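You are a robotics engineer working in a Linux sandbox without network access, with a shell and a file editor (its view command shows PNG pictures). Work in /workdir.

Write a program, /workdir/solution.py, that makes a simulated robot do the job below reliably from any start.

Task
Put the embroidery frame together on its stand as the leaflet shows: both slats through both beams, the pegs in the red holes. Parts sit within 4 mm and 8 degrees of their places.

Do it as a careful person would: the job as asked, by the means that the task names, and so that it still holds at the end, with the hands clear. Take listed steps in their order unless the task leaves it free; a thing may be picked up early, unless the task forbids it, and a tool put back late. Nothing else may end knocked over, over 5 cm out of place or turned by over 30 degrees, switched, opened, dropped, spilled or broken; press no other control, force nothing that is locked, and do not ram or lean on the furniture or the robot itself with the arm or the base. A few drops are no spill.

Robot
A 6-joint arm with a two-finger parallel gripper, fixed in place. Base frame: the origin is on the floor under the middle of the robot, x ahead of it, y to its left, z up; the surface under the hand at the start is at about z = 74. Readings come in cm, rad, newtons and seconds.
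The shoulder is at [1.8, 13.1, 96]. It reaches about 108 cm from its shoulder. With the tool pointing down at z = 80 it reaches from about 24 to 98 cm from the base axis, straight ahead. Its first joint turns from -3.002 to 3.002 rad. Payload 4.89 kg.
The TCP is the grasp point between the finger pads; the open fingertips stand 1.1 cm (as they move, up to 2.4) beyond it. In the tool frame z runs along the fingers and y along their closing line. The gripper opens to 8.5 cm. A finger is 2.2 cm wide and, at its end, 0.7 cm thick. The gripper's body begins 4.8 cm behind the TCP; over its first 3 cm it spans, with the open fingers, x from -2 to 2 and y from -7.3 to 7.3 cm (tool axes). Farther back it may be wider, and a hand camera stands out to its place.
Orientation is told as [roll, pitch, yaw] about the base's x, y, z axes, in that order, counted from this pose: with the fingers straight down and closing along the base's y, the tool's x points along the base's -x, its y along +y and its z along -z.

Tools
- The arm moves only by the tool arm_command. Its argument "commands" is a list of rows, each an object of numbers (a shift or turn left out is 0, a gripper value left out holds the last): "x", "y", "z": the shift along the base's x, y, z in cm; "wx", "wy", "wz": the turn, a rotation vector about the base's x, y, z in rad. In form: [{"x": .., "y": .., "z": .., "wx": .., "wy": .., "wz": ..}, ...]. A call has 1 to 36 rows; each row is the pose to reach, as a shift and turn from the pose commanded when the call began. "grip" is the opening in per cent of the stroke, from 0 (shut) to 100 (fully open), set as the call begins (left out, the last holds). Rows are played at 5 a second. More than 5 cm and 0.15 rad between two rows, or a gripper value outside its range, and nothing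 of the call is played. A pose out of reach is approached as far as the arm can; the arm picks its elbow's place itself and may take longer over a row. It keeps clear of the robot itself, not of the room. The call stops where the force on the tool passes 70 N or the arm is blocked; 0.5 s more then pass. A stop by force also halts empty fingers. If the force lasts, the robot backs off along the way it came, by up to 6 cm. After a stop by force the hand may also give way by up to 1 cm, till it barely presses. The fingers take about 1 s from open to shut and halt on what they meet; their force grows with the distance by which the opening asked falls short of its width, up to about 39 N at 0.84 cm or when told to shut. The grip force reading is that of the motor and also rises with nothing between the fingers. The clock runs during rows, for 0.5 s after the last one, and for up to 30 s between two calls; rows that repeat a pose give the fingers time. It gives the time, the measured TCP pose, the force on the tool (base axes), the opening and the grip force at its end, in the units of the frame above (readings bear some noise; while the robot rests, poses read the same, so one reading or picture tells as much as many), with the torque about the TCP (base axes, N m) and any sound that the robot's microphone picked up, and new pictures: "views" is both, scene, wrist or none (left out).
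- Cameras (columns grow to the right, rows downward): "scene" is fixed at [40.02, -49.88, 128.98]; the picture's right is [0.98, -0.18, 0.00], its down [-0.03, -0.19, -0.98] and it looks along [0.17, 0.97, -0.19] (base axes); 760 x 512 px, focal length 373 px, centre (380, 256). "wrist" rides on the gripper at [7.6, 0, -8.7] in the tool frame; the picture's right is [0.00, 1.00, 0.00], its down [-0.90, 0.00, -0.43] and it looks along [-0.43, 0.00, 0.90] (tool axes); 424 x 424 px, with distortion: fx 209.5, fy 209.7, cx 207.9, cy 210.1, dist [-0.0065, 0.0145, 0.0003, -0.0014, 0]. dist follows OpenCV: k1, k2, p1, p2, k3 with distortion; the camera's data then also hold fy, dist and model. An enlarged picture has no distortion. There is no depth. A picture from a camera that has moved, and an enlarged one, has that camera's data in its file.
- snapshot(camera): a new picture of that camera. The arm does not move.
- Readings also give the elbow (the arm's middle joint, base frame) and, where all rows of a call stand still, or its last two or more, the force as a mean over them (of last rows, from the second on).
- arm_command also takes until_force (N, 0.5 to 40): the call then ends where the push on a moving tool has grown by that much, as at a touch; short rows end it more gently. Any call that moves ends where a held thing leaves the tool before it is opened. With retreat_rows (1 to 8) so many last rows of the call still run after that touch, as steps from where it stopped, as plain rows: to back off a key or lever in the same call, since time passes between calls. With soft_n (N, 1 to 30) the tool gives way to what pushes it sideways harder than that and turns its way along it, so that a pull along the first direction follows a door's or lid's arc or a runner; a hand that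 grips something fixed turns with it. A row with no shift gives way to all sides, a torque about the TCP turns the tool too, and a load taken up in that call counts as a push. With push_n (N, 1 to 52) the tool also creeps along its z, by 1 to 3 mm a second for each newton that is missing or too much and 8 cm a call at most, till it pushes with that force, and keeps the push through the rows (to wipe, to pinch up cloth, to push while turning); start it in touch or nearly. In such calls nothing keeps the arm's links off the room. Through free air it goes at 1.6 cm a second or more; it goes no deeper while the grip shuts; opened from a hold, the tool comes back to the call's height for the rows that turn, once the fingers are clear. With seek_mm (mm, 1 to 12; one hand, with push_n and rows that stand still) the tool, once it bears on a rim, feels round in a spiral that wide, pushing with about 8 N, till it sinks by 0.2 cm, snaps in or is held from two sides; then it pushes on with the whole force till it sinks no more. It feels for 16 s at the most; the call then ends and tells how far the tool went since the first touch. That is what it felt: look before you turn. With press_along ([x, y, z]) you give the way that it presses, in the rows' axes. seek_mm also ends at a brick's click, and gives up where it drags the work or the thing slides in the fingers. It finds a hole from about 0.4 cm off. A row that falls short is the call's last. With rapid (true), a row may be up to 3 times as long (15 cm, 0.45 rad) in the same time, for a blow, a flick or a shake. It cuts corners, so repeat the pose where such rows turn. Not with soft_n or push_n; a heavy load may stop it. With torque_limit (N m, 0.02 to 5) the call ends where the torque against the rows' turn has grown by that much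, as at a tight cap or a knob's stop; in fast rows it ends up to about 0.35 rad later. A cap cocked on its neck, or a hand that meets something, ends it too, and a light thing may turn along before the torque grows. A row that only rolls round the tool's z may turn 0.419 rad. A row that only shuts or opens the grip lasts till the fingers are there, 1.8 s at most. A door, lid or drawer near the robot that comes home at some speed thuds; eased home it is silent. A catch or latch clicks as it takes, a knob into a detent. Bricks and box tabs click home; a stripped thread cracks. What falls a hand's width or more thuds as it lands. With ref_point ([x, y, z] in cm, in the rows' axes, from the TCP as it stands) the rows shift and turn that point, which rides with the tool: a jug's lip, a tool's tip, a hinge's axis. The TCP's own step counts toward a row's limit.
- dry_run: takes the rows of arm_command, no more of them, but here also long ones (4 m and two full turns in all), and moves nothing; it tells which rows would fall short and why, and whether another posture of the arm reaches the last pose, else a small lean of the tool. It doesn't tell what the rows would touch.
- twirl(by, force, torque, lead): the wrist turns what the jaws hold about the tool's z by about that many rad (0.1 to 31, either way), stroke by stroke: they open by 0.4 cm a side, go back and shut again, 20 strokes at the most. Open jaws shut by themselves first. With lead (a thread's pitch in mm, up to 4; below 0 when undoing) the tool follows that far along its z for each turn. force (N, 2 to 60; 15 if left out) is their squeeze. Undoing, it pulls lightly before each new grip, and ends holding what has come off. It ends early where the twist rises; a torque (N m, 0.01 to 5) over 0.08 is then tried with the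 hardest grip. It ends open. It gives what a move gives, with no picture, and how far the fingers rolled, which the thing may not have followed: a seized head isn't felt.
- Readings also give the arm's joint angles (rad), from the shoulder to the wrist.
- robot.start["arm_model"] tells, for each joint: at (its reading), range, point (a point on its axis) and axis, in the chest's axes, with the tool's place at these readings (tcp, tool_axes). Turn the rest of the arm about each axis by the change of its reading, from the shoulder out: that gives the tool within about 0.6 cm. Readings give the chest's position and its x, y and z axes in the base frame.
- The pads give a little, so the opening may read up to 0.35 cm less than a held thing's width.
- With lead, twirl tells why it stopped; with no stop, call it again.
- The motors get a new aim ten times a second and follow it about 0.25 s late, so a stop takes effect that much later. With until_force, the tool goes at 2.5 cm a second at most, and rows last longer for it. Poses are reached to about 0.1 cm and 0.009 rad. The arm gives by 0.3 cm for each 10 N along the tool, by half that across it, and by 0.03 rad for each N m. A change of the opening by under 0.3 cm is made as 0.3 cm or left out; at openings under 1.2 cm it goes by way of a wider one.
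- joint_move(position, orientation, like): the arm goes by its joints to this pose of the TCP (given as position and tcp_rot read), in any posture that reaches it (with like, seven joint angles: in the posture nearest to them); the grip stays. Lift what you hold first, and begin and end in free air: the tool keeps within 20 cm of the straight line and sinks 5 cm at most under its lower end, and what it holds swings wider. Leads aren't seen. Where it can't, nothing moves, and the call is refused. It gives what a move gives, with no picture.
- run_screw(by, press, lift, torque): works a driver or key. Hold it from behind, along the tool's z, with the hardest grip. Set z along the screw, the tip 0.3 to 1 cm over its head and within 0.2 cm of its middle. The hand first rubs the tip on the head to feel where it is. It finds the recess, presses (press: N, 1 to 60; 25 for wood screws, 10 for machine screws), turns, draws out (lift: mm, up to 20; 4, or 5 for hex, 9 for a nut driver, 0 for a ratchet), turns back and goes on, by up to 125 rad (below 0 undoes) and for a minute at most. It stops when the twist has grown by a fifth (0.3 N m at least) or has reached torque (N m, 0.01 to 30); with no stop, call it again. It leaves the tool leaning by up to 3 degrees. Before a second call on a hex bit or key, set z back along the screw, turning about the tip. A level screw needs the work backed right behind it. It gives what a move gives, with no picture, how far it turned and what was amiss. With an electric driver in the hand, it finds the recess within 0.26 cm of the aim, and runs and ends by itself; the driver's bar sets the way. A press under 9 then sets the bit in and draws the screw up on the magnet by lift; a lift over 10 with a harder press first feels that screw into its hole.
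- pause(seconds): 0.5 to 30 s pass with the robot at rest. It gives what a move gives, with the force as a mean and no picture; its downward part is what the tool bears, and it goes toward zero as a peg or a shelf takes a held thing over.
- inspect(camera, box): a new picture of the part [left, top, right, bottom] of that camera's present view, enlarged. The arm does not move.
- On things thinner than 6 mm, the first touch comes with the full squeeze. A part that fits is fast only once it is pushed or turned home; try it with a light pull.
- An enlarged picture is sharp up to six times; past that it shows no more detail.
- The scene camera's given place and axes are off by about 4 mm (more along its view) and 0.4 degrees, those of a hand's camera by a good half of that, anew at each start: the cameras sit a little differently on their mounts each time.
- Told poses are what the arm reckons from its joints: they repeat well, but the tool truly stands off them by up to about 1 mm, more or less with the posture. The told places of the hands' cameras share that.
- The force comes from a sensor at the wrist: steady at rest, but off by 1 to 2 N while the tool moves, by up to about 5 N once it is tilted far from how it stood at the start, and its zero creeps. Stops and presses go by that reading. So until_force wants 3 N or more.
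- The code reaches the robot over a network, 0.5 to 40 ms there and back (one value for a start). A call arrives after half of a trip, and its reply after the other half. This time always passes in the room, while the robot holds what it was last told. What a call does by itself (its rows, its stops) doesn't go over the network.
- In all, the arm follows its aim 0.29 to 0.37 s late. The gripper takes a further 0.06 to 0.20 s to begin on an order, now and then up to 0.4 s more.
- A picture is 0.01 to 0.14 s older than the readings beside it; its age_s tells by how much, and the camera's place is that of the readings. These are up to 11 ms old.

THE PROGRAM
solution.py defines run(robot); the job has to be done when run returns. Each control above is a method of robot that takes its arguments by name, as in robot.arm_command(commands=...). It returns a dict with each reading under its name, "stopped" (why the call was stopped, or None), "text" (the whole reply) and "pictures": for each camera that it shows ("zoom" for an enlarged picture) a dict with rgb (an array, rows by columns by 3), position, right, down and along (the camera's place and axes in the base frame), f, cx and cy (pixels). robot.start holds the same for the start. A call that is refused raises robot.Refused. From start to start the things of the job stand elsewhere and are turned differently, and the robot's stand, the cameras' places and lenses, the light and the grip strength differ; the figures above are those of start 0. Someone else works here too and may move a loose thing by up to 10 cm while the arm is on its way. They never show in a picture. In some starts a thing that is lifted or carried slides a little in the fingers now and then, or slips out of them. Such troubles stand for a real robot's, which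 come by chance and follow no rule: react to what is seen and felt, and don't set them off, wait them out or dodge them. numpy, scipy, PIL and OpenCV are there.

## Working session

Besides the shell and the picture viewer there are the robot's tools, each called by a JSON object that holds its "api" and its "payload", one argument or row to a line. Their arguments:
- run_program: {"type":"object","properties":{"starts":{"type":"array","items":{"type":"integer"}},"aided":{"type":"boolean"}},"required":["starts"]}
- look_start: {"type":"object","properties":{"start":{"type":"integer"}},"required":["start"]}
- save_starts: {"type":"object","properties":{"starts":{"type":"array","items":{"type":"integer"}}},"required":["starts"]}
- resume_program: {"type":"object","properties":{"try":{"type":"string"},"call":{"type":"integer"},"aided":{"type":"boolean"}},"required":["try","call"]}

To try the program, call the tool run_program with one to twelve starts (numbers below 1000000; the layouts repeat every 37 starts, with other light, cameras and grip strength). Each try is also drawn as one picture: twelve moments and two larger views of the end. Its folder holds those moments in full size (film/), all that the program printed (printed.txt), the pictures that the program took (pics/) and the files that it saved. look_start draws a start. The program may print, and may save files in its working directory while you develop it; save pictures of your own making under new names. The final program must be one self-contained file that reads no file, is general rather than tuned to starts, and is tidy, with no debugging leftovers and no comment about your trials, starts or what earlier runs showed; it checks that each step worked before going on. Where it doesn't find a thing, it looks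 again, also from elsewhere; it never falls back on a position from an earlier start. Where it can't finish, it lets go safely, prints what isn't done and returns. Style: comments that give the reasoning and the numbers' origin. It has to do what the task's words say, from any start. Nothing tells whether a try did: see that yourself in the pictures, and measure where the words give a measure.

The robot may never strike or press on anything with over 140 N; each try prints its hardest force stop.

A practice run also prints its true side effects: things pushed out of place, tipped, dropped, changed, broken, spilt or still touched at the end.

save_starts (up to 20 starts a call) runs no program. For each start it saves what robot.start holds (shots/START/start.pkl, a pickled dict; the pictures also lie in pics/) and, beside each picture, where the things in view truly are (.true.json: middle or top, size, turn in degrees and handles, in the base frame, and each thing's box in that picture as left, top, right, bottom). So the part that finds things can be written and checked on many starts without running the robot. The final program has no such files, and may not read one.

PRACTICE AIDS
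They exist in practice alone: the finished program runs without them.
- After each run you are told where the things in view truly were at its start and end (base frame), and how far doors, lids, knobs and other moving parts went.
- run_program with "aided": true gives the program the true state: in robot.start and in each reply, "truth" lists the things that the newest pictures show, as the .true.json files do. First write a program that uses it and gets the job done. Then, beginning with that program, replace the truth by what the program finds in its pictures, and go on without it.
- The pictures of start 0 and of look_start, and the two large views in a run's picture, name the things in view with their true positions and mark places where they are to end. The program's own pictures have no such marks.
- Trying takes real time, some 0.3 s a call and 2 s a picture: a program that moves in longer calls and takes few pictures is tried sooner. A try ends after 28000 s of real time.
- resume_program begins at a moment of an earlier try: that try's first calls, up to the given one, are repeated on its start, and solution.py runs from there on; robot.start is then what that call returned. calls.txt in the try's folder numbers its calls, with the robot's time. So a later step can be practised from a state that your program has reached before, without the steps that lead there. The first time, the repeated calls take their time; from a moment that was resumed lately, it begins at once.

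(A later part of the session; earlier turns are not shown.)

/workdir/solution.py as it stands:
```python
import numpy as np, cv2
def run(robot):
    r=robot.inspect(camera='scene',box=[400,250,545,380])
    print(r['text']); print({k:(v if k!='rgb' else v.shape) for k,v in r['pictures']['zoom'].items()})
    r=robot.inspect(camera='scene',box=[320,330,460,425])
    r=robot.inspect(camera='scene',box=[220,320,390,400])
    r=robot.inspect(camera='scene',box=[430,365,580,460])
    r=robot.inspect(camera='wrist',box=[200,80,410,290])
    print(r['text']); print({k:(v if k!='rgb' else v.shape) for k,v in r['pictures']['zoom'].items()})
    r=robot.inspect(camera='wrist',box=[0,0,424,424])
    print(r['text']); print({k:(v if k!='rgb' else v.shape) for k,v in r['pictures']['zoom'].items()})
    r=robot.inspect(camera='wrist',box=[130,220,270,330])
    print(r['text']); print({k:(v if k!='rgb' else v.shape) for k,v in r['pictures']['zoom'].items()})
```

View /workdir/runs/004_start0/pics/001_zoom.png

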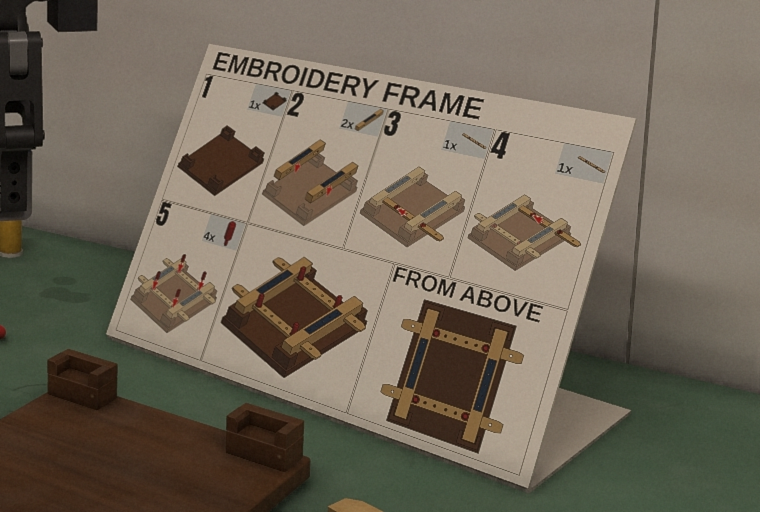

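View /workdir/runs/004_start0/pics/002_zoom.png

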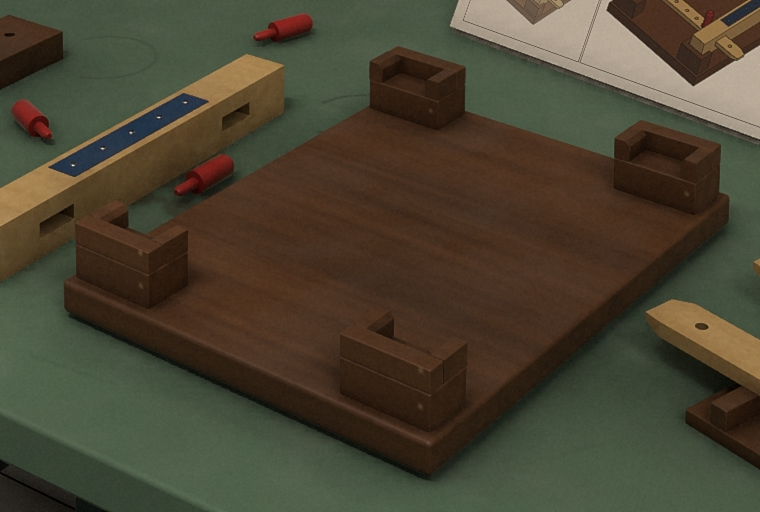

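View /workdir/runs/004_start0/pics/003_zoom.png

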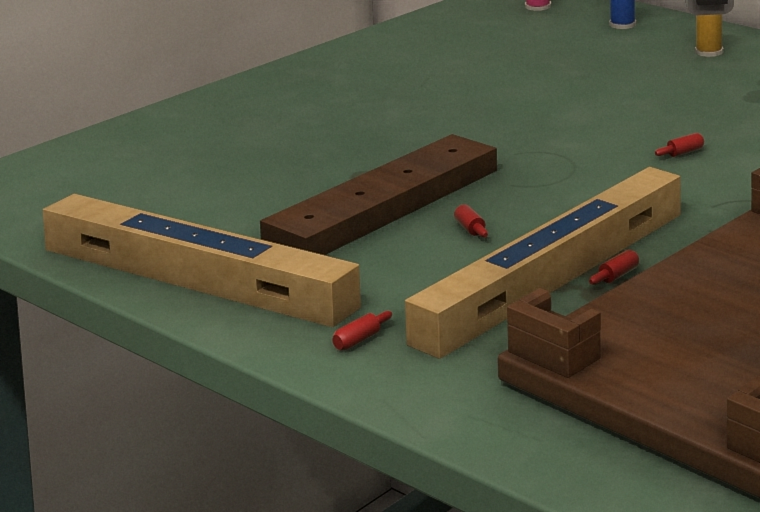

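View /workdir/runs/004_start0/pics/004_zoom.png

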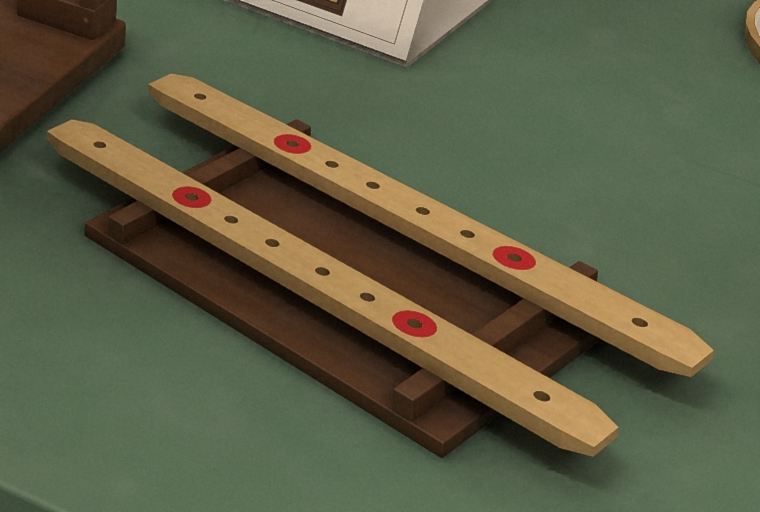

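View /workdir/runs/004_start0/film.png

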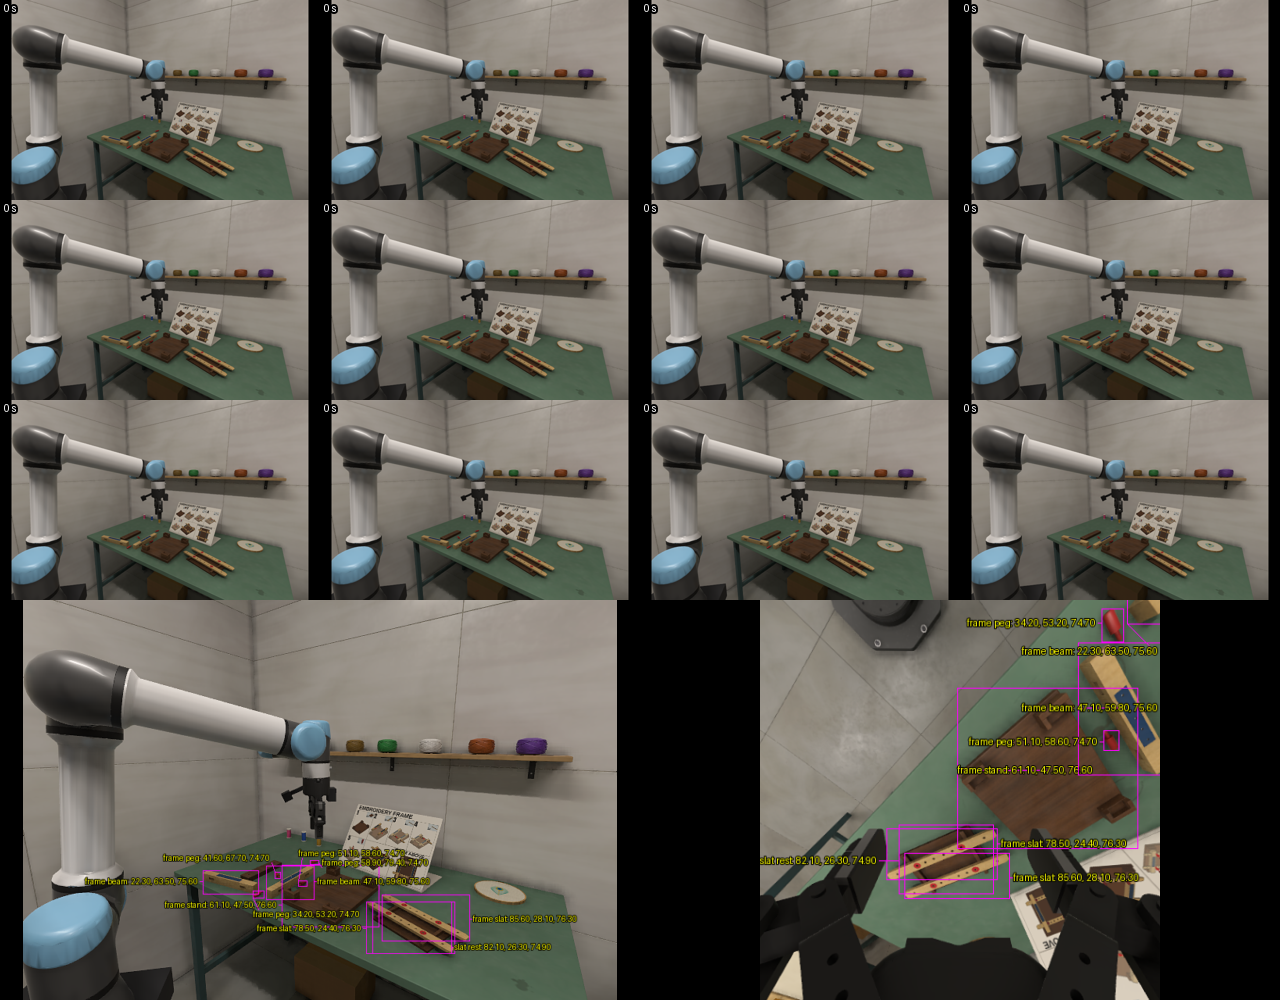

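```bash
cd /workdir; cat > my/base.py <<'E'
import numpy as np, cv2, pickle
from scipy.spatial.transform import Rotation as Rot
R0=np.diag([-1.,1,-1])
def Rz(a): return Rot.from_rotvec([0,0,a]).as_matrix()
def Ry(a): return Rot.from_rotvec([0,a,0]).as_matrix()
def Rx(a): return Rot.from_rotvec([a,0,0]).as_matrix()
def toolR(yaw,pitch=0): return Rz(yaw)@Ry(pitch)@R0
def readR(r): return Rot.from_euler('xyz',r['tcp_rot']).as_matrix()@R0
CAM=np.array([7.6,0,-8.7])
class A:
    def __init__(s,robot):
        s.rb=robot; s.r=robot.start; s.p=np.array(s.r['position']); s.R=readR(s.r); s.log=[]
    def go(s,p,R=None,step=4.0,**kw):
        R=s.R if R is None else R
        p=np.array(p,float); d=p-s.p; w=Rot.from_matrix(R@s.R.T).as_rotvec()
        n=max(1,int(np.ceil(max(np.linalg.norm(d)/step,np.linalg.norm(w)/0.13))))
        rows=[dict(zip(('x','y','z','wx','wy','wz'),map(float,np.r_[d,w]*(i+1)/n))) for i in range(n)]
        rows+= [rows[-1]]*min(2,36-n)
        s.r=s.rb.arm_command(commands=rows,**kw)
        pm=np.array(s.r['position']); Rm=readR(s.r)
        print('go',np.round(p,2),'err',np.round(pm-p,2),np.round(Rot.from_matrix(Rm@R.T).as_rotvec(),3),s.r['stopped'],s.r['contact_force'],s.r['finger_gap'],s.r['finger_force'])
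        if s.r['stopped']: s.p,s.R=pm,Rm; print(s.r['text'])
        else: s.p,s.R=p,R
        return s.r
    def view(s,target,yaw,pitch,dist):
        R=toolR(yaw,pitch); al=R@np.array([-0.43,0,0.903])
        return s.go(np.array(target)-al*dist-R@CAM,R)
    def zoom(s,target,z,name=None):
        c=s.p+s.R@CAM; v=s.R.T@(np.array(target)-c)
        X=np.array([v[1],v@[-0.903,0,-0.43],v@[-0.43,0,0.903]])
        u=208+209.5*X[0]/X[2]; w=210+209.5*X[1]/X[2]; h=212/z
        u=np.clip(u,h,424-h); w=np.clip(w,h,424-h)
        r=s.rb.inspect(camera='wrist',box=[int(u-h),int(w-h),int(u+h),int(w+h)])
        s.log.append((name,r)); return r
    def save(s,f='log.pkl'): pickle.dump(s.log,open(f,'wb'))
E
cat > my/e1.py <<'E'
def run(robot):
    import os; print(os.getcwd())
    a=A(robot); T=robot.start['truth']; print(T)
    r=robot.inspect(camera='scene',box=[310,190,440,320]); a.log.append(('grip',r))
    print(r.keys())
    r=robot.inspect(camera='scene',box=[420,310,520,375]); a.log.append(('leaf',r))
    st=np.array([61.1,47.5,76.6]); y=np.radians(43)
    ex=np.array([np.cos(y-np.pi/2),np.sin(y-np.pi/2),0]); ey=np.array([np.cos(y),np.sin(y),0])
    a.view(st,y,0.44,36); print(a.r['text']); a.zoom(st,1.9,'stand')
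    for sx in (-1,1):
        for sy in (-1,1): a.zoom(st+sx*8.5*ex+sy*12*ey+[0,0,2],6,f'cr{sx}{sy}')
    a.view(st+[0,0,6]+ey*26,y,-0.3,38); a.zoom(st+ey*30+[0,0,10],1.5,'leaf2')
    a.zoom(st+ey*26+ex*10+[0,0,5],3.5,'leaf3');a.zoom(st+ey*26+ex*0+[0,0,5],3.5,'leaf4')
    b=np.array([22.3,63.5,77.2])
    a.go([40,50,108]); a.view(b,np.radians(55),0.44,32); a.zoom(b,2.2,'beam')
    a.view(b-[0,0,1.6],np.radians(55),-0.3,28); a.zoom(b-[0,0,1.6],2,'beamside')
    e=np.array([np.cos(np.radians(-35)),np.sin(np.radians(-35)),0])
    a.zoom(b-[0,0,1.6]+8*e,6,'slot');a.zoom(b-[0,0,1.6]-8*e,6,'slot2')
    pg=np.array([41.6,67.7,74.7]); a.view(pg,np.radians(55),0.44,22); a.zoom(pg,6,'peg'); a.zoom(pg,1,'pegall')
    a.go([60,30,105])
    s=np.array([78.5,24.4,76.7]); a.view(s,np.radians(28),0.44,32); a.zoom(s,2,'slat')
    e=np.array([np.cos(np.radians(-62)),np.sin(np.radians(-62)),0])
    a.zoom(s+12*e,6,'slattip'); a.zoom(s+6*e,6,'slatring')
    a.view(s+13*e,np.radians(28),-0.5,22); a.zoom(s+13*e,6,'slattipside')
    a.save()
E
cat my/base.py my/e1.py > solution.py
```

```text
(no output)
```

{"api": "run_program", "payload": {
  "starts": [0],
  "aided": true
}}

```text
start 0: the program ran to its end; ended at 23 s after 29 calls; force stops 0; side effects: none; picture: runs/005_start0/film.png
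truly, at the start (base frame, cm): frame stand middle [61.1, 47.5, 76.6], turned -47.0 degrees; frame beam middle [47.1, 59.8, 75.6], turned -45.0 degrees; frame beam middle [22.3, 63.5, 75.6], turned -125.0 degrees; frame slat middle [78.5, 24.4, 76.3], turned -62.0 degrees; frame slat middle [85.6, 28.1, 76.3], turned -62.0 degrees; frame peg middle [41.6, 67.7, 74.7], turned -159.0 degrees; frame peg middle [34.2, 53.2, 74.7], turned -46.0 degrees; frame peg middle [58.9, 79.4, 74.7], turned 117.0 degrees; frame peg middle [51.1, 58.6, 74.7], turned 133.0 degrees; slat rest middle [82.1, 26.3, 74.9], turned -62.0 degrees
truly, at the end (base frame, cm): frame stand middle [61.1, 47.5, 76.6], turned -47.0 degrees; frame beam middle [47.1, 59.8, 75.6], turned -45.0 degrees; frame beam middle [22.3, 63.5, 75.6], turned -125.0 degrees; frame slat middle [78.5, 24.4, 76.3], turned -62.0 degrees; frame slat middle [85.6, 28.1, 76.3], turned -62.0 degrees; frame peg middle [41.6, 67.7, 74.7], turned -159.0 degrees; frame peg middle [34.2, 53.2, 74.7], turned -46.0 degrees; frame peg middle [51.1, 58.6, 74.7], turned 133.0 degrees; slat rest middle [82.1, 26.3, 74.9], turned -62.0 degrees
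'frame slat', 'centre': [78.5, 24.4, 76.3], 'size': [30.0, 2.6, 0.8], 'yaw': -62.0, 'tilt': 0, 'foot_top_z': [75.9, 76.7]}, {'name': 'frame slat', 'centre': [85.6, 28.1, 76.3], 'size': [30.0, 2.6, 0.8], 'yaw': -62.0, 'tilt': 0, 'foot_top_z': [75.9, 76.7]}, {'name': 'frame peg', 'centre': [41.6, 67.7, 74.7], 'size': [1.4, 1.4, 4.6], 'yaw': -159.0, 'tilt': 90, 'foot_top_z': [74.0, 75.4]}, {'name': 'frame peg', 'centre': [34.2, 53.2, 74.7], 'size': [1.4, 1.4, 4.6], 'yaw': -46.0, 'tilt': 90, 'foot_top_z': [74.0, 75.4]}, {'name': 'frame peg', 'centre': [58.9, 79.4, 74.7], 'size': [1.4, 1.4, 4.6], 'yaw': 117.0, 'tilt': 90, 'foot_top_z': [74.0, 75.4]}, {'name': 'frame peg', 'centre': [51.1, 58.6, 74.7], 'size': [1.4, 1.4, 4.6], 'yaw': 133.0, 'tilt': 90, 'foot_top_z': [74.0, 75.4]}, {'name': 'slat rest', 'centre': [82.1, 26.3, 74.9], 'size': [20.0, 15.0, 1.9], 'yaw': -62.0, 'tilt': 0, 'foot_top_z': [74.0, 75.9]}]
dict_keys(['stopped', 'text', '3.94 times; it has an f, cx and cy of its own', 'truth', 'pictures'])
go [ 63.3   49.55 101.5 ] err [-0.25 -0.29 -0.01] [ 0.005 -0.011 -0.012] None [-2.1, -0.9, 0.9] 8.53 0.1
clock: 2.3
position: [63.05, 49.26, 101.49]
tcp_rot: [-0.004, 0.428, 0.737]
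contact_force: [-2.1, -0.9, 0.9]
torque: [0.18, -0.29, 0.04]
finger_gap: 8.53
finger_force: 0.1
joint angles: [0.559, 1.131, 0.0, 0.087, 0.798, 1.649, -0.162]
elbow: [38.22, 20.99, 114.11]
out of reach, approached as far as the arm can: row 7 (row 7: joint 3 at its end (1 is at the shoulder); short by 0.4 cm and 0.017 rad)
joints allow a turn about the tool's z of: [3.142, -2.793]
chest position: [0.0, 0.01, 96.03]
chest axes: [[1.0, 0.0001, 0.0], [-0.0001, 1.0, 0.0], [0.0, 0.0, 1.0]]
go [ 68.47  54.38 104.49] err [-0.27 -0.32 -0.01] [ 0.003 -0.001 -0.005] None [1.6, 0.4, -0.1] 8.53 0.1
go [ 40.  50. 108.] err [-0.25 -0.36 -0.03] [ 0.01  -0.001 -0.005] None [2.4, 0.5, 0.0] 8.53 0.0
go [24.04 65.98 98.1 ] err [-0.22 -0.38 -0.05] [ 0.005 -0.008 -0.01 ] None [-2.4, -1.2, 2.1] 8.53 0.0
go [17.06 56.01 90.13] err [-0.21 -0.38 -0.03] [ 0.008 -0.004 -0.011] None [1.8, -0.1, -0.3] 8.53 0.0
go [43.36 70.22 85.59] err [-0.19 -0.35  0.03] [ 0.004 -0.006 -0.01 ] None [-2.2, -1.5, 1.9] 8.53 0.2
go [ 60.  30. 105.] err [-0.22 -0.29  0.02] [ 0.005 -0.006 -0.01 ] None [-2.7, -1.4, 2.3] 8.53 0.0
go [81.17 25.82 97.6 ] err [-2.73  0.1   0.78] [-0.    -0.013  0.048] None [-1.9, -1.9, 2.1] 8.53 0.1
go [78.44  9.64 85.61] err [-2.76  0.1   0.8 ] [-0.026 -0.026  0.026] None [2.9, 1.1, -0.2] 8.53 0.0
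```

```bash
cd /workdir; ls runs/005_start0 runs/005_start0/pics; head -c 600 runs/005_start0/printed.txt; cat > my/sheet.py <<'E'
import sys,cv2,numpy as np,glob
def sheet(files,out,cols=3,size=None):
    ims=[cv2.imread(f) for f in files]
    if size: ims=[cv2.resize(i,None,fx=size/i.shape[0],fy=size/i.shape[0],interpolation=cv2.INTER_CUBIC if size>i.shape[0] else cv2.INTER_AREA) for i in ims]
    H=max(i.shape[0] for i in ims);W=max(i.shape[1] for i in ims)
    rows=(len(ims)+cols-1)//cols
    m=np.zeros((rows*H,cols*W,3),np.uint8)
    for k,(i,f) in enumerate(zip(ims,files)):
        i=i.copy(); cv2.putText(i,f.split('/')[-1][:-4],(3,14),0,0.45,(0,255,255),1)
        m[k//cols*H:k//cols*H+i.shape[0],k%cols*W:k%cols*W+i.shape[1]]=i
    cv2.imwrite(out,m)
if __name__=='__main__':
    run=glob.glob(f'/workdir/runs/{sys.argv[1]}*')[0]
    fs=[]
    for n in sys.argv[4:]:
        if '-' in n:
            a,b=n.split('-')
            for k in range(int(a),int(b)+1): fs+=sorted(glob.glob(f'{run}/pics/{k:03d}_*.png'))
        else: fs+=sorted(glob.glob(f'{run}/pics/{int(n):03d}_*.png'))
    sheet(fs,'/workdir/my/s.png',int(sys.argv[2]),int(sys.argv[3]) or None)
E
python3 my/sheet.py 005 3 0 3-12; cp my/s.png my/s1.png;  python3 my/sheet.py 005 3 0 13-30
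```

```text
runs/005_start0:
calls.txt
film
film.png
log.pkl
pics
printed.txt
solution.py

runs/005_start0/pics:
000_scene.json
000_scene.png
000_wrist.json
000_wrist.png
001_zoom.json
001_zoom.png
002_zoom.json
002_zoom.png
004_zoom.json
004_zoom.png
005_zoom.json
005_zoom.png
006_zoom.json
006_zoom.png
007_zoom.json
007_zoom.png
008_zoom.json
008_zoom.png
010_zoom.json
010_zoom.png
011_zoom.json
011_zoom.png
012_zoom.json
012_zoom.png
016_zoom.json
016_zoom.png
018_zoom.json
018_zoom.png
019_zoom.json
019_zoom.png
020_zoom.json
020_zoom.png
023_zoom.json
023_zoom.png
024_zoom.json
024_zoom.png
028_zoom.json
028_zoom.png
029_zoom.json
029_zoom.png
030_zoom.json
030_zoom.png
032_zoom.json
032_zoom.png
/workdir/runs/005_start0
[{'name': 'frame stand', 'centre': [61.1, 47.5, 76.6], 'size': [23.0, 29.6, 5.2], 'yaw': -47.0, 'tilt': 0, 'foot_top_z': [74.0, 79.2]}, {'name': 'frame beam', 'centre': [47.1, 59.8, 75.6], 'size': [3.0, 26.0, 3.2], 'yaw': -45.0, 'tilt': 0, 'foot_top_z': [74.0, 77.2]}, {'name': 'frame beam', 'centre': [22.3, 63.5, 75.6], 'size': [3.0, 26.0, 3.2], 'yaw': -125.0, 'tilt': 0, 'foot_top_z': [74.0, 77.2]}, {'name': 'frame slat', 'centre': [78.5, 24.4, 76.3], 'size': [30.0, 2.6, 0.8], 'yaw': -62.0, 'tilt': 0, 'foot_top_z': [75.9, 76.7]}, {'name': 'frame slat', 'centre': [85.6,
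```

View /workdir/my/s1.png

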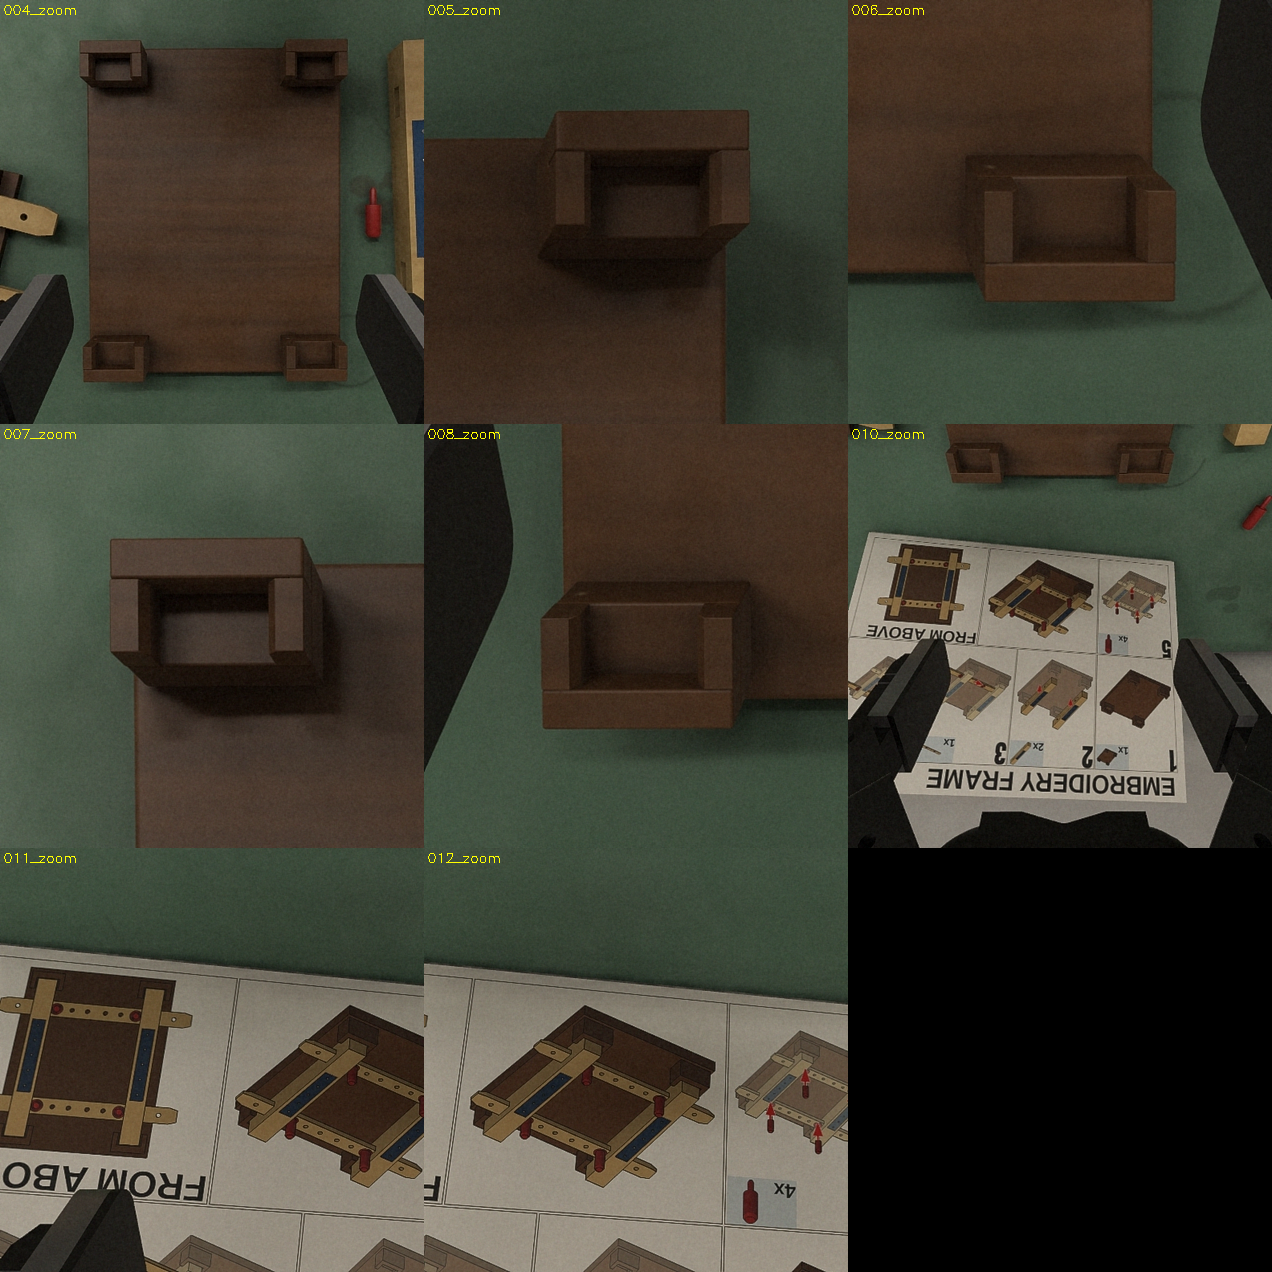

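View /workdir/my/s.png

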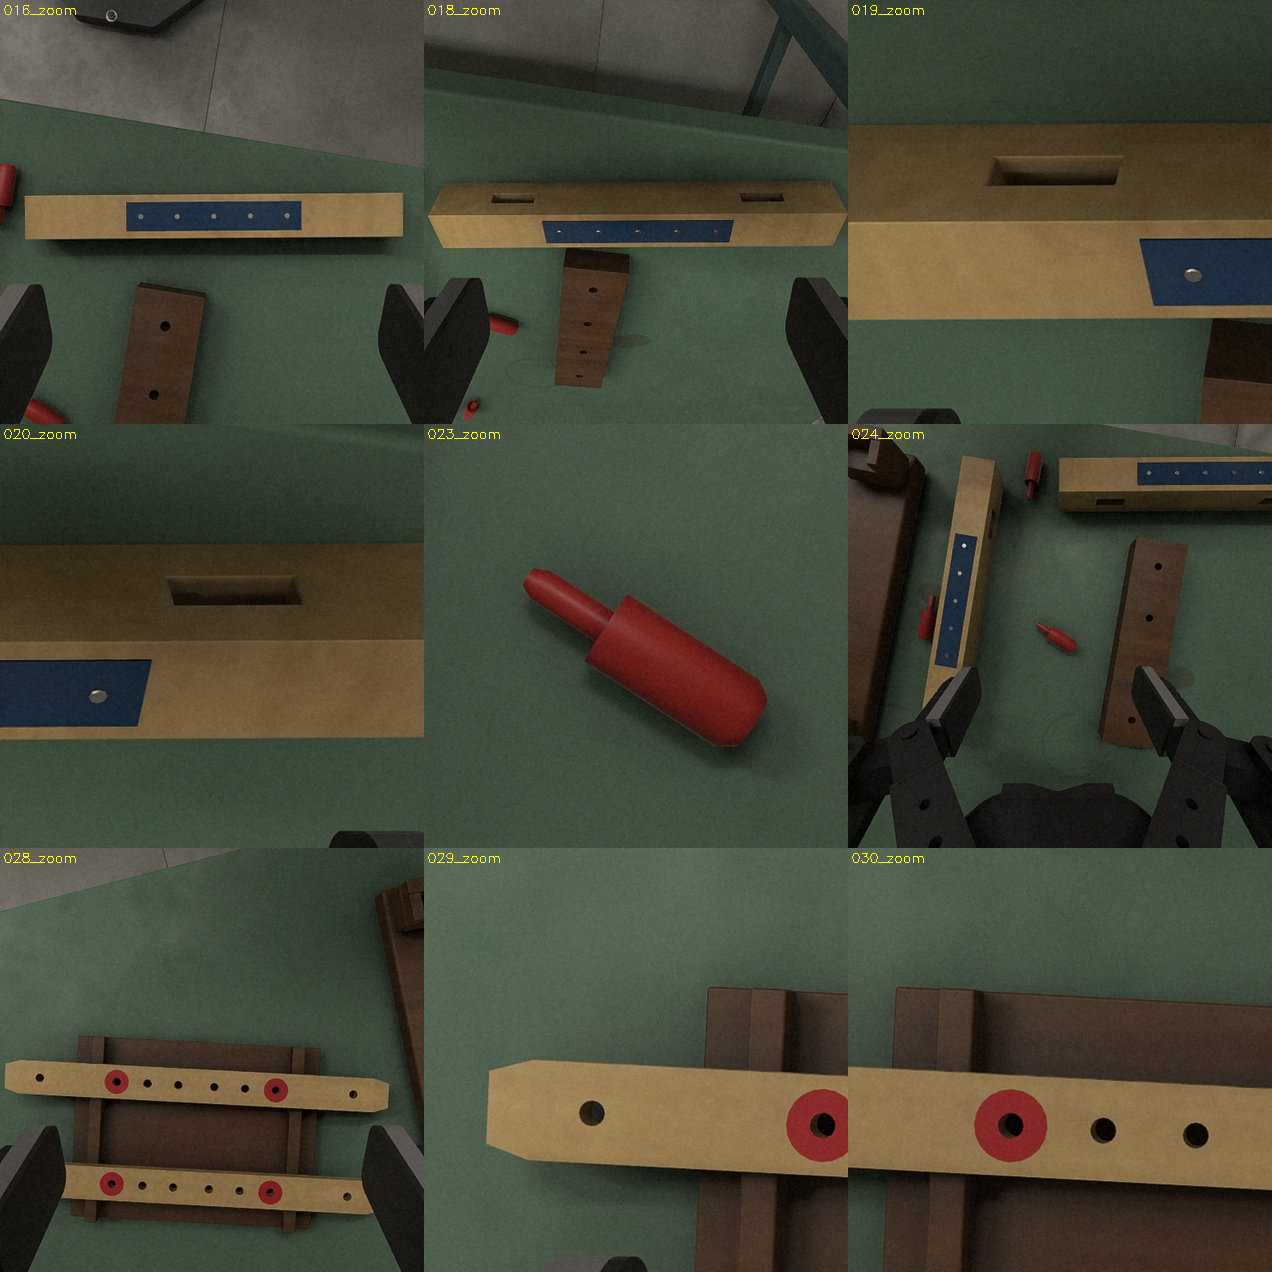

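View /workdir/runs/005_start0/pics/001_zoom.png

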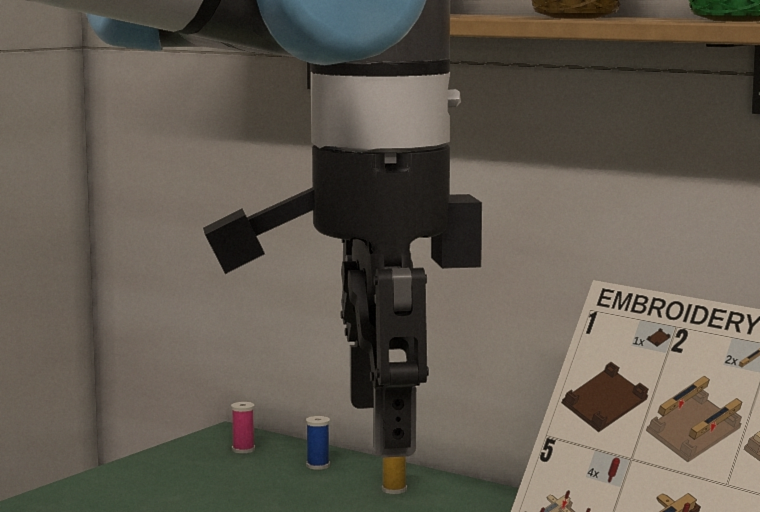

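```bash
cd /workdir; cat > my/lay.py <<'E'
import pickle,numpy as np,json,cv2
L={}
for s in range(37):
    d=pickle.load(open(f'shots/{s}/start.pkl','rb'))
    th=json.load(open(f'shots/{s}/pics/000_scene.true.json'))['things']
    for t in json.load(open(f'shots/{s}/pics/000_wrist.true.json'))['things']:
        if not any(t['centre']==u['centre'] for u in th): th.append(t)
    L[s]=(d,th)
if __name__=='__main__':
    ims=[]
    for s,(d,th) in L.items():
        m=d['arm_model']; P=np.array(m['point']); A=np.array(m['axis']); n=A[1]; u=np.cross(n,[0,0,1])
        r=lambda t:np.hypot(t['centre'][0]-6,t['centre'][1])
        f=lambda nm:' '.join('%3.0f'%r(t) for t in th if t['name']==nm)
        pl=lambda p:np.array([(p-P[0])@u,p[2]])
        print(s,P[0],'%.2f %.2f'%(np.linalg.norm(pl(P[3])-pl(P[1])),np.linalg.norm(pl(P[4])-pl(P[3]))),d['position'],np.round(d['tcp_rot'],2),np.round(d['joint angles'],1),'| st',f('frame stand'),'b',f('frame beam'),'s',f('frame slat'),'p',f('frame peg'),set(t['foot_top_z'][0] for t in th),set(t['tilt'] for t in th))
        im=np.full((260,420,3),255,np.uint8); c,sn=np.cos(np.pi/4),np.sin(np.pi/4)
        def px(p): 
            a=c*p[0]-sn*p[1]; b=sn*p[0]+c*p[1]
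            return (int(210+a*3),int(260-(b-35)*3))
        cv2.circle(im,px([6,0]),int(92.5*3),(200,200,200))
        for t in th:
            y=np.radians(t['yaw']); ex=np.array([np.cos(y),np.sin(y)]); ey=np.array([-ex[1],ex[0]]); sx,sy=t['size'][:2]
            if t['name']=='frame peg': sx=4.6
            q=[px(np.array(t['centre'][:2])+a*sx/2*ex+b*sy/2*ey) for a,b in((1,1),(1,-1),(-1,-1),(-1,1))]
            col={'frame peg':(0,0,255),'frame beam':(255,0,0),'frame slat':(0,150,200)}.get(t['name'],(0,50,90))
            cv2.polylines(im,[np.array(q)],True,col)
        cv2.putText(im,str(s),(5,20),0,0.7,(0,0,0)); cv2.rectangle(im,(0,0),(419,259),(0,0,0)); ims.append(im)
    ims+=[ims[0]*0]*3
    cv2.imwrite('my/l1.png',np.vstack([np.hstack(ims[i:i+4]) for i in range(0,20,4)]))
    cv2.imwrite('my/l2.png',np.vstack([np.hstack(ims[i:i+4]) for i in range(20,40,4)]))
E
python3 my/lay.py
```

```text
0 [6. 0. 0.] 42.50 39.20 [52.12, 28.76, 105.81] [0. 0. 0.] [0.3 0.1 0.  1.7 1.8 1.6 0.3] | st  73 b  73  66 s  76  84 p  76  60  95  74 {74.0, 75.9} {0, 90}
1 [6. 0. 0.] 42.50 39.19 [43.84, 29.18, 100.21] [0. 0. 0.] [ 0.4 -0.   0.   2.   1.9  1.6  0.4] | st  59 b  80  61 s  67  75 p  89  78  51  65 {74.0, 75.9} {0, 90}
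2 [6. 0. 0.] 42.50 39.20 [-2.65, 51.55, 107.89] [0. 0. 0.] [1.5 0.  0.  1.7 1.7 1.6 1.5] | st  79 b  79  76 s  74  81 p  69  95  87  77 {74.0, 75.9} {0, 90}
3 [6. 0. 0.] 42.50 39.21 [62.65, -8.02, 105.96] [0. 0. 0.] [-0.4  0.2  0.   1.6  1.8  1.6 -0.4] | st  61 b  58  64 s  65  72 p  90  78  69  57 {74.0, 75.9} {0, 90}
4 [6. 0. 0.] 42.50 39.21 [56.09, 1.57, 108.34] [ 0. -0. -0.] [-0.2 -0.   0.   1.7  1.7  1.6 -0.2] | st  70 b  89  73 s  79  87 p  77  64  66  76 {74.0, 75.9} {0, 90}
5 [6. 0. 0.] 42.50 39.20 [11.85, 43.83, 107.34] [0. 0. 0.] [ 1.1 -0.2  0.   1.9  1.7  1.6  1.1] | st  76 b  76  79 s  74  81 p  99  81  92  82 {73.9, 74.0, 75.9} {0, 90}
6 [6. 0. 0.] 42.50 39.21 [52.01, 20.86, 103.75] [0. 0. 0.] [0.2 0.  0.  1.8 1.8 1.6 0.2] | st  57 b  63  74 s  64  72 p  78  78  57  62 {74.0, 75.9} {0, 90}
7 [6. 0. 0.] 42.50 39.20 [25.06, 40.23, 108.09] [0. 0. 0.] [ 0.8 -0.1  0.   1.9  1.7  1.6  0.8] | st  81 b  78  92 s  92 100 p  69  71  92  72 {74.0, 75.9} {0, 90}
8 [6. 0. 0.] 42.50 39.20 [30.63, 56.67, 105.49] [0. 0. 0.] [0.9 0.3 0.  1.5 1.8 1.6 0.9] | st  59 b  61  67 s  55  62 p  69  82  61  62 {74.0, 75.9} {0, 90}
9 [6. 0. 0.] 42.50 39.20 [48.1, 40.01, 107.27] [0. 0. 0.] [0.5 0.2 0.  1.5 1.7 1.6 0.5] | st  73 b  68  76 s  68  76 p  88  95  91  61 {73.9, 74.0, 75.9} {0, 90}
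10 [6. 0. 0.] 42.50 39.20 [5.37, 43.87, 100.79] [0. 0. 0.] [ 1.3 -0.1  0.   2.   1.9  1.6  1.3] | st  71 b  67  75 s  82  90 p  69  78  50  73 {74.0, 75.9} {0, 90}
11 [6. 0. 0.] 42.50 39.20 [28.3, 36.97, 98.53] [0. 0. 0.] [ 0.7 -0.1  0.   2.1  2.   1.6  0.7] | st  60 b  63  63 s  59  66 p  60  82  64  79 {74.0, 75.9} {0, 90}
12 [6. 0. 0.] 42.50 39.21 [26.11, 45.35, 104.22] [0. 0. 0.] [ 0.9 -0.   0.   1.8  1.8  1.6  0.9] | st  77 b  84  88 s  79  85 p  71  76  95  64 {74.0, 75.9} {0, 90}
13 [6. 0. 0.] 42.50 39.20 [55.9, 30.75, 100.86] [ 0. -0.  0.] [0.3 0.2 0.  1.7 1.9 1.6 0.3] | st  73 b  67  83 s  75  81 p  64  75  97 {74.0, 75.9} {0, 90}
14 [6. 0. 0.] 42.50 39.20 [55.54, 5.55, 104.25] [0. 0. 0.] [-0.2  0.   0.   1.8  1.8  1.6 -0.2] | st  65 b  61  74 s  69  75 p  58  90  81  59 {74.0, 75.9} {0, 90}
15 [6. 0. 0.] 42.50 39.20 [63.71, 8.68, 105.57] [0. 0. 0.] [-0.1  0.2  0.   1.6  1.8  1.6 -0.1] | st  64 b  66  75 s  75  81 p  71  90  94  77 {73.8, 74.0, 75.9} {0, 90}
16 [6. 0. 0.] 42.50 39.20 [44.07, 37.09, 103.87] [0. 0. 0.] [0.5 0.1 0.  1.8 1.8 1.6 0.5] | st  75 b  83  87 s  88  96 p  63  76 {74.0, 75.9} {0, 90}
17 [6. 0. 0.] 42.50 39.20 [55.92, 4.04, 106.03] [0. 0. 0.] [-0.2 -0.   0.   1.8  1.8  1.6 -0.2] | st  61 b  58  81 s  83  90 p  77  56  77  65 {73.8, 74.0, 75.9} {0, 90}
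18 [6. 0. 0.] 42.50 39.20 [41.29, 30.26, 105.63] [0. 0. 0.] [ 0.4 -0.1  0.   1.9  1.8  1.6  0.4] | st  69 b  75  71 s  74  79 p  63  77  88  94 {74.0, 75.9} {0, 90}
19 [6. 0. 0.] 42.50 39.20 [-3.24, 45.71, 106.37] [0. 0. 0.] [ 1.5 -0.1  0.   1.9  1.8  1.6  1.5] | st  74 b  74  71 s  70  77 p  82  74  59 {74.0, 75.9} {0, 90}
20 [6. 0. 0.] 42.50 39.20 [2.91, 57.23, 108.46] [0. 0. 0.] [1.4 0.2 0.  1.5 1.7 1.6 1.4] | st  72 b  72  78 s  71  79 p  94  72  90  95 {73.9, 74.0, 75.9} {0, 90}
21 [6. 0. 0.] 42.50 39.20 [28.38, 38.19, 99.73] [-0.  0.  0.] [ 0.7 -0.1  0.   2.   1.9  1.6  0.7] | st  65 b  66  74 s  69  77 p  82  84  89  77 {74.0, 75.9, 74.3} {0, 90, 3}
22 [6. 0. 0.] 42.49 39.20 [26.38, 58.83, 106.82] [0. 0. 0.] [1.  0.3 0.  1.4 1.7 1.6 1. ] | st  66 b  86  67 s  70  78 p  84  66  81  74 {74.0, 75.9} {0, 90}
23 [6. 0. 0.] 42.50 39.19 [-3.37, 59.88, 102.74] [0. 0. 0.] [1.5 0.3 0.  1.6 1.8 1.6 1.5] | st  67 b  96  65 s  70  76 p  77  82  68 {74.0, 75.9} {0, 90}
24 [6. 0. 0.] 42.50 39.20 [52.85, 8.24, 108.54] [0. 0. 0.] [-0.1 -0.1  0.   1.8  1.7  1.6 -0.1] | st  73 b  81  79 s  77  84 p  92  65  66  81 {74.0, 75.9} {0, 90}
25 [6. 0. 0.] 42.50 39.20 [29.35, 34.84, 109.09] [0. 0. 0.] [ 0.7 -0.2  0.   1.9  1.7  1.6  0.7] | st  66 b  69  71 s  71  79 p  66  84  68  70 {74.0, 75.9} {0, 90}
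26 [6. 0. 0.] 42.50 39.19 [47.15, 20.1, 108.26] [0. 0. 0.] [ 0.2 -0.1  0.   1.8  1.7  1.6  0.2] | st  69 b  78  69 s  81  89 p  71  81  57  96 {74.0, 75.9} {0, 90}
27 [6. 0. 0.] 42.50 39.20 [17.61, 43.42, 104.2] [0. 0. 0.] [ 1.  -0.1  0.   1.9  1.8  1.6  1. ] | st  80 b  75  79 s  91  99 p  98  92  80  83 {73.7, 73.8, 74.0, 75.9} {0, 90}
28 [6. 0. 0.] 42.50 39.20 [57.91, 16.2, 105.73] [0. 0. 0.] [0.1 0.1 0.  1.7 1.8 1.6 0.1] | st  64 b  55  56 s  75  81 p  43  73  49  84 {73.9, 74.0, 75.9} {0, 90}
29 [6. 0. 0.] 42.50 39.20 [12.75, 59.38, 108.69] [0. 0. 0.] [1.2 0.2 0.  1.5 1.7 1.6 1.2] | st  81 b  96  73 s  78  85 p  92  90 101  80 {73.9, 74.0, 75.9} {0, 90}
30 [6. 0. 0.] 42.50 39.19 [38.2, 27.44, 100.3] [0. 0. 0.] [ 0.4 -0.2  0.   2.1  1.9  1.6  0.4] | st  64 b  65  70 s  75  82 p  70  92  66  59 {74.0, 75.9} {0, 90}
31 [6. 0. 0.] 42.50 39.20 [13.95, 54.91, 104.38] [0. 0. 0.] [1.2 0.1 0.  1.7 1.8 1.6 1.2] | st  64 b  71  70 s  73  80 p  77  85  87  62 {74.0, 75.9} {0, 90}
32 [6. 0. 0.] 42.50 39.19 [17.93, 55.96, 102.35] [0. 0. 0.] [1.1 0.2 0.  1.7 1.9 1.6 1.1] | st  73 b  74  79 s  74  82 p  73  86  98  65 {74.0, 75.9} {0, 90}
33 [6. 0. 0.] 42.50 39.20 [40.93, 26.24, 103.96] [ 0. -0.  0.] [ 0.3 -0.2  0.   2.   1.8  1.6  0.3] | st  74 b  81  73 s  83  90 p  77  67  85  68 {73.9, 73.7, 74.0, 75.9} {0, 90}
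34 [6. 0. 0.] 42.50 39.19 [13.62, 45.45, 100.17] [-0.  0.  0.] [ 1.1 -0.1  0.   2.   1.9  1.6  1.1] | st  76 b  76  86 s  77  85 p  77  85 101  68 {74.0, 75.9} {0, 90}
35 [6. 0. 0.] 42.50 39.20 [56.03, 1.18, 104.74] [0. 0. 0.] [-0.2  0.   0.   1.8  1.8  1.6 -0.2] | st  74 b  86  80 s  75  83 p  71 103  69 {74.0, 75.9} {0, 90}
36 [6. 0. 0.] 42.50 39.19 [-9.96, 54.09, 105.41] [0. 0. 0.] [1.6 0.2 0.  1.6 1.8 1.6 1.6] | st  57 b  65  87 s  67  75 p  91  69  48  64 {74.0, 75.9} {0, 90}
```

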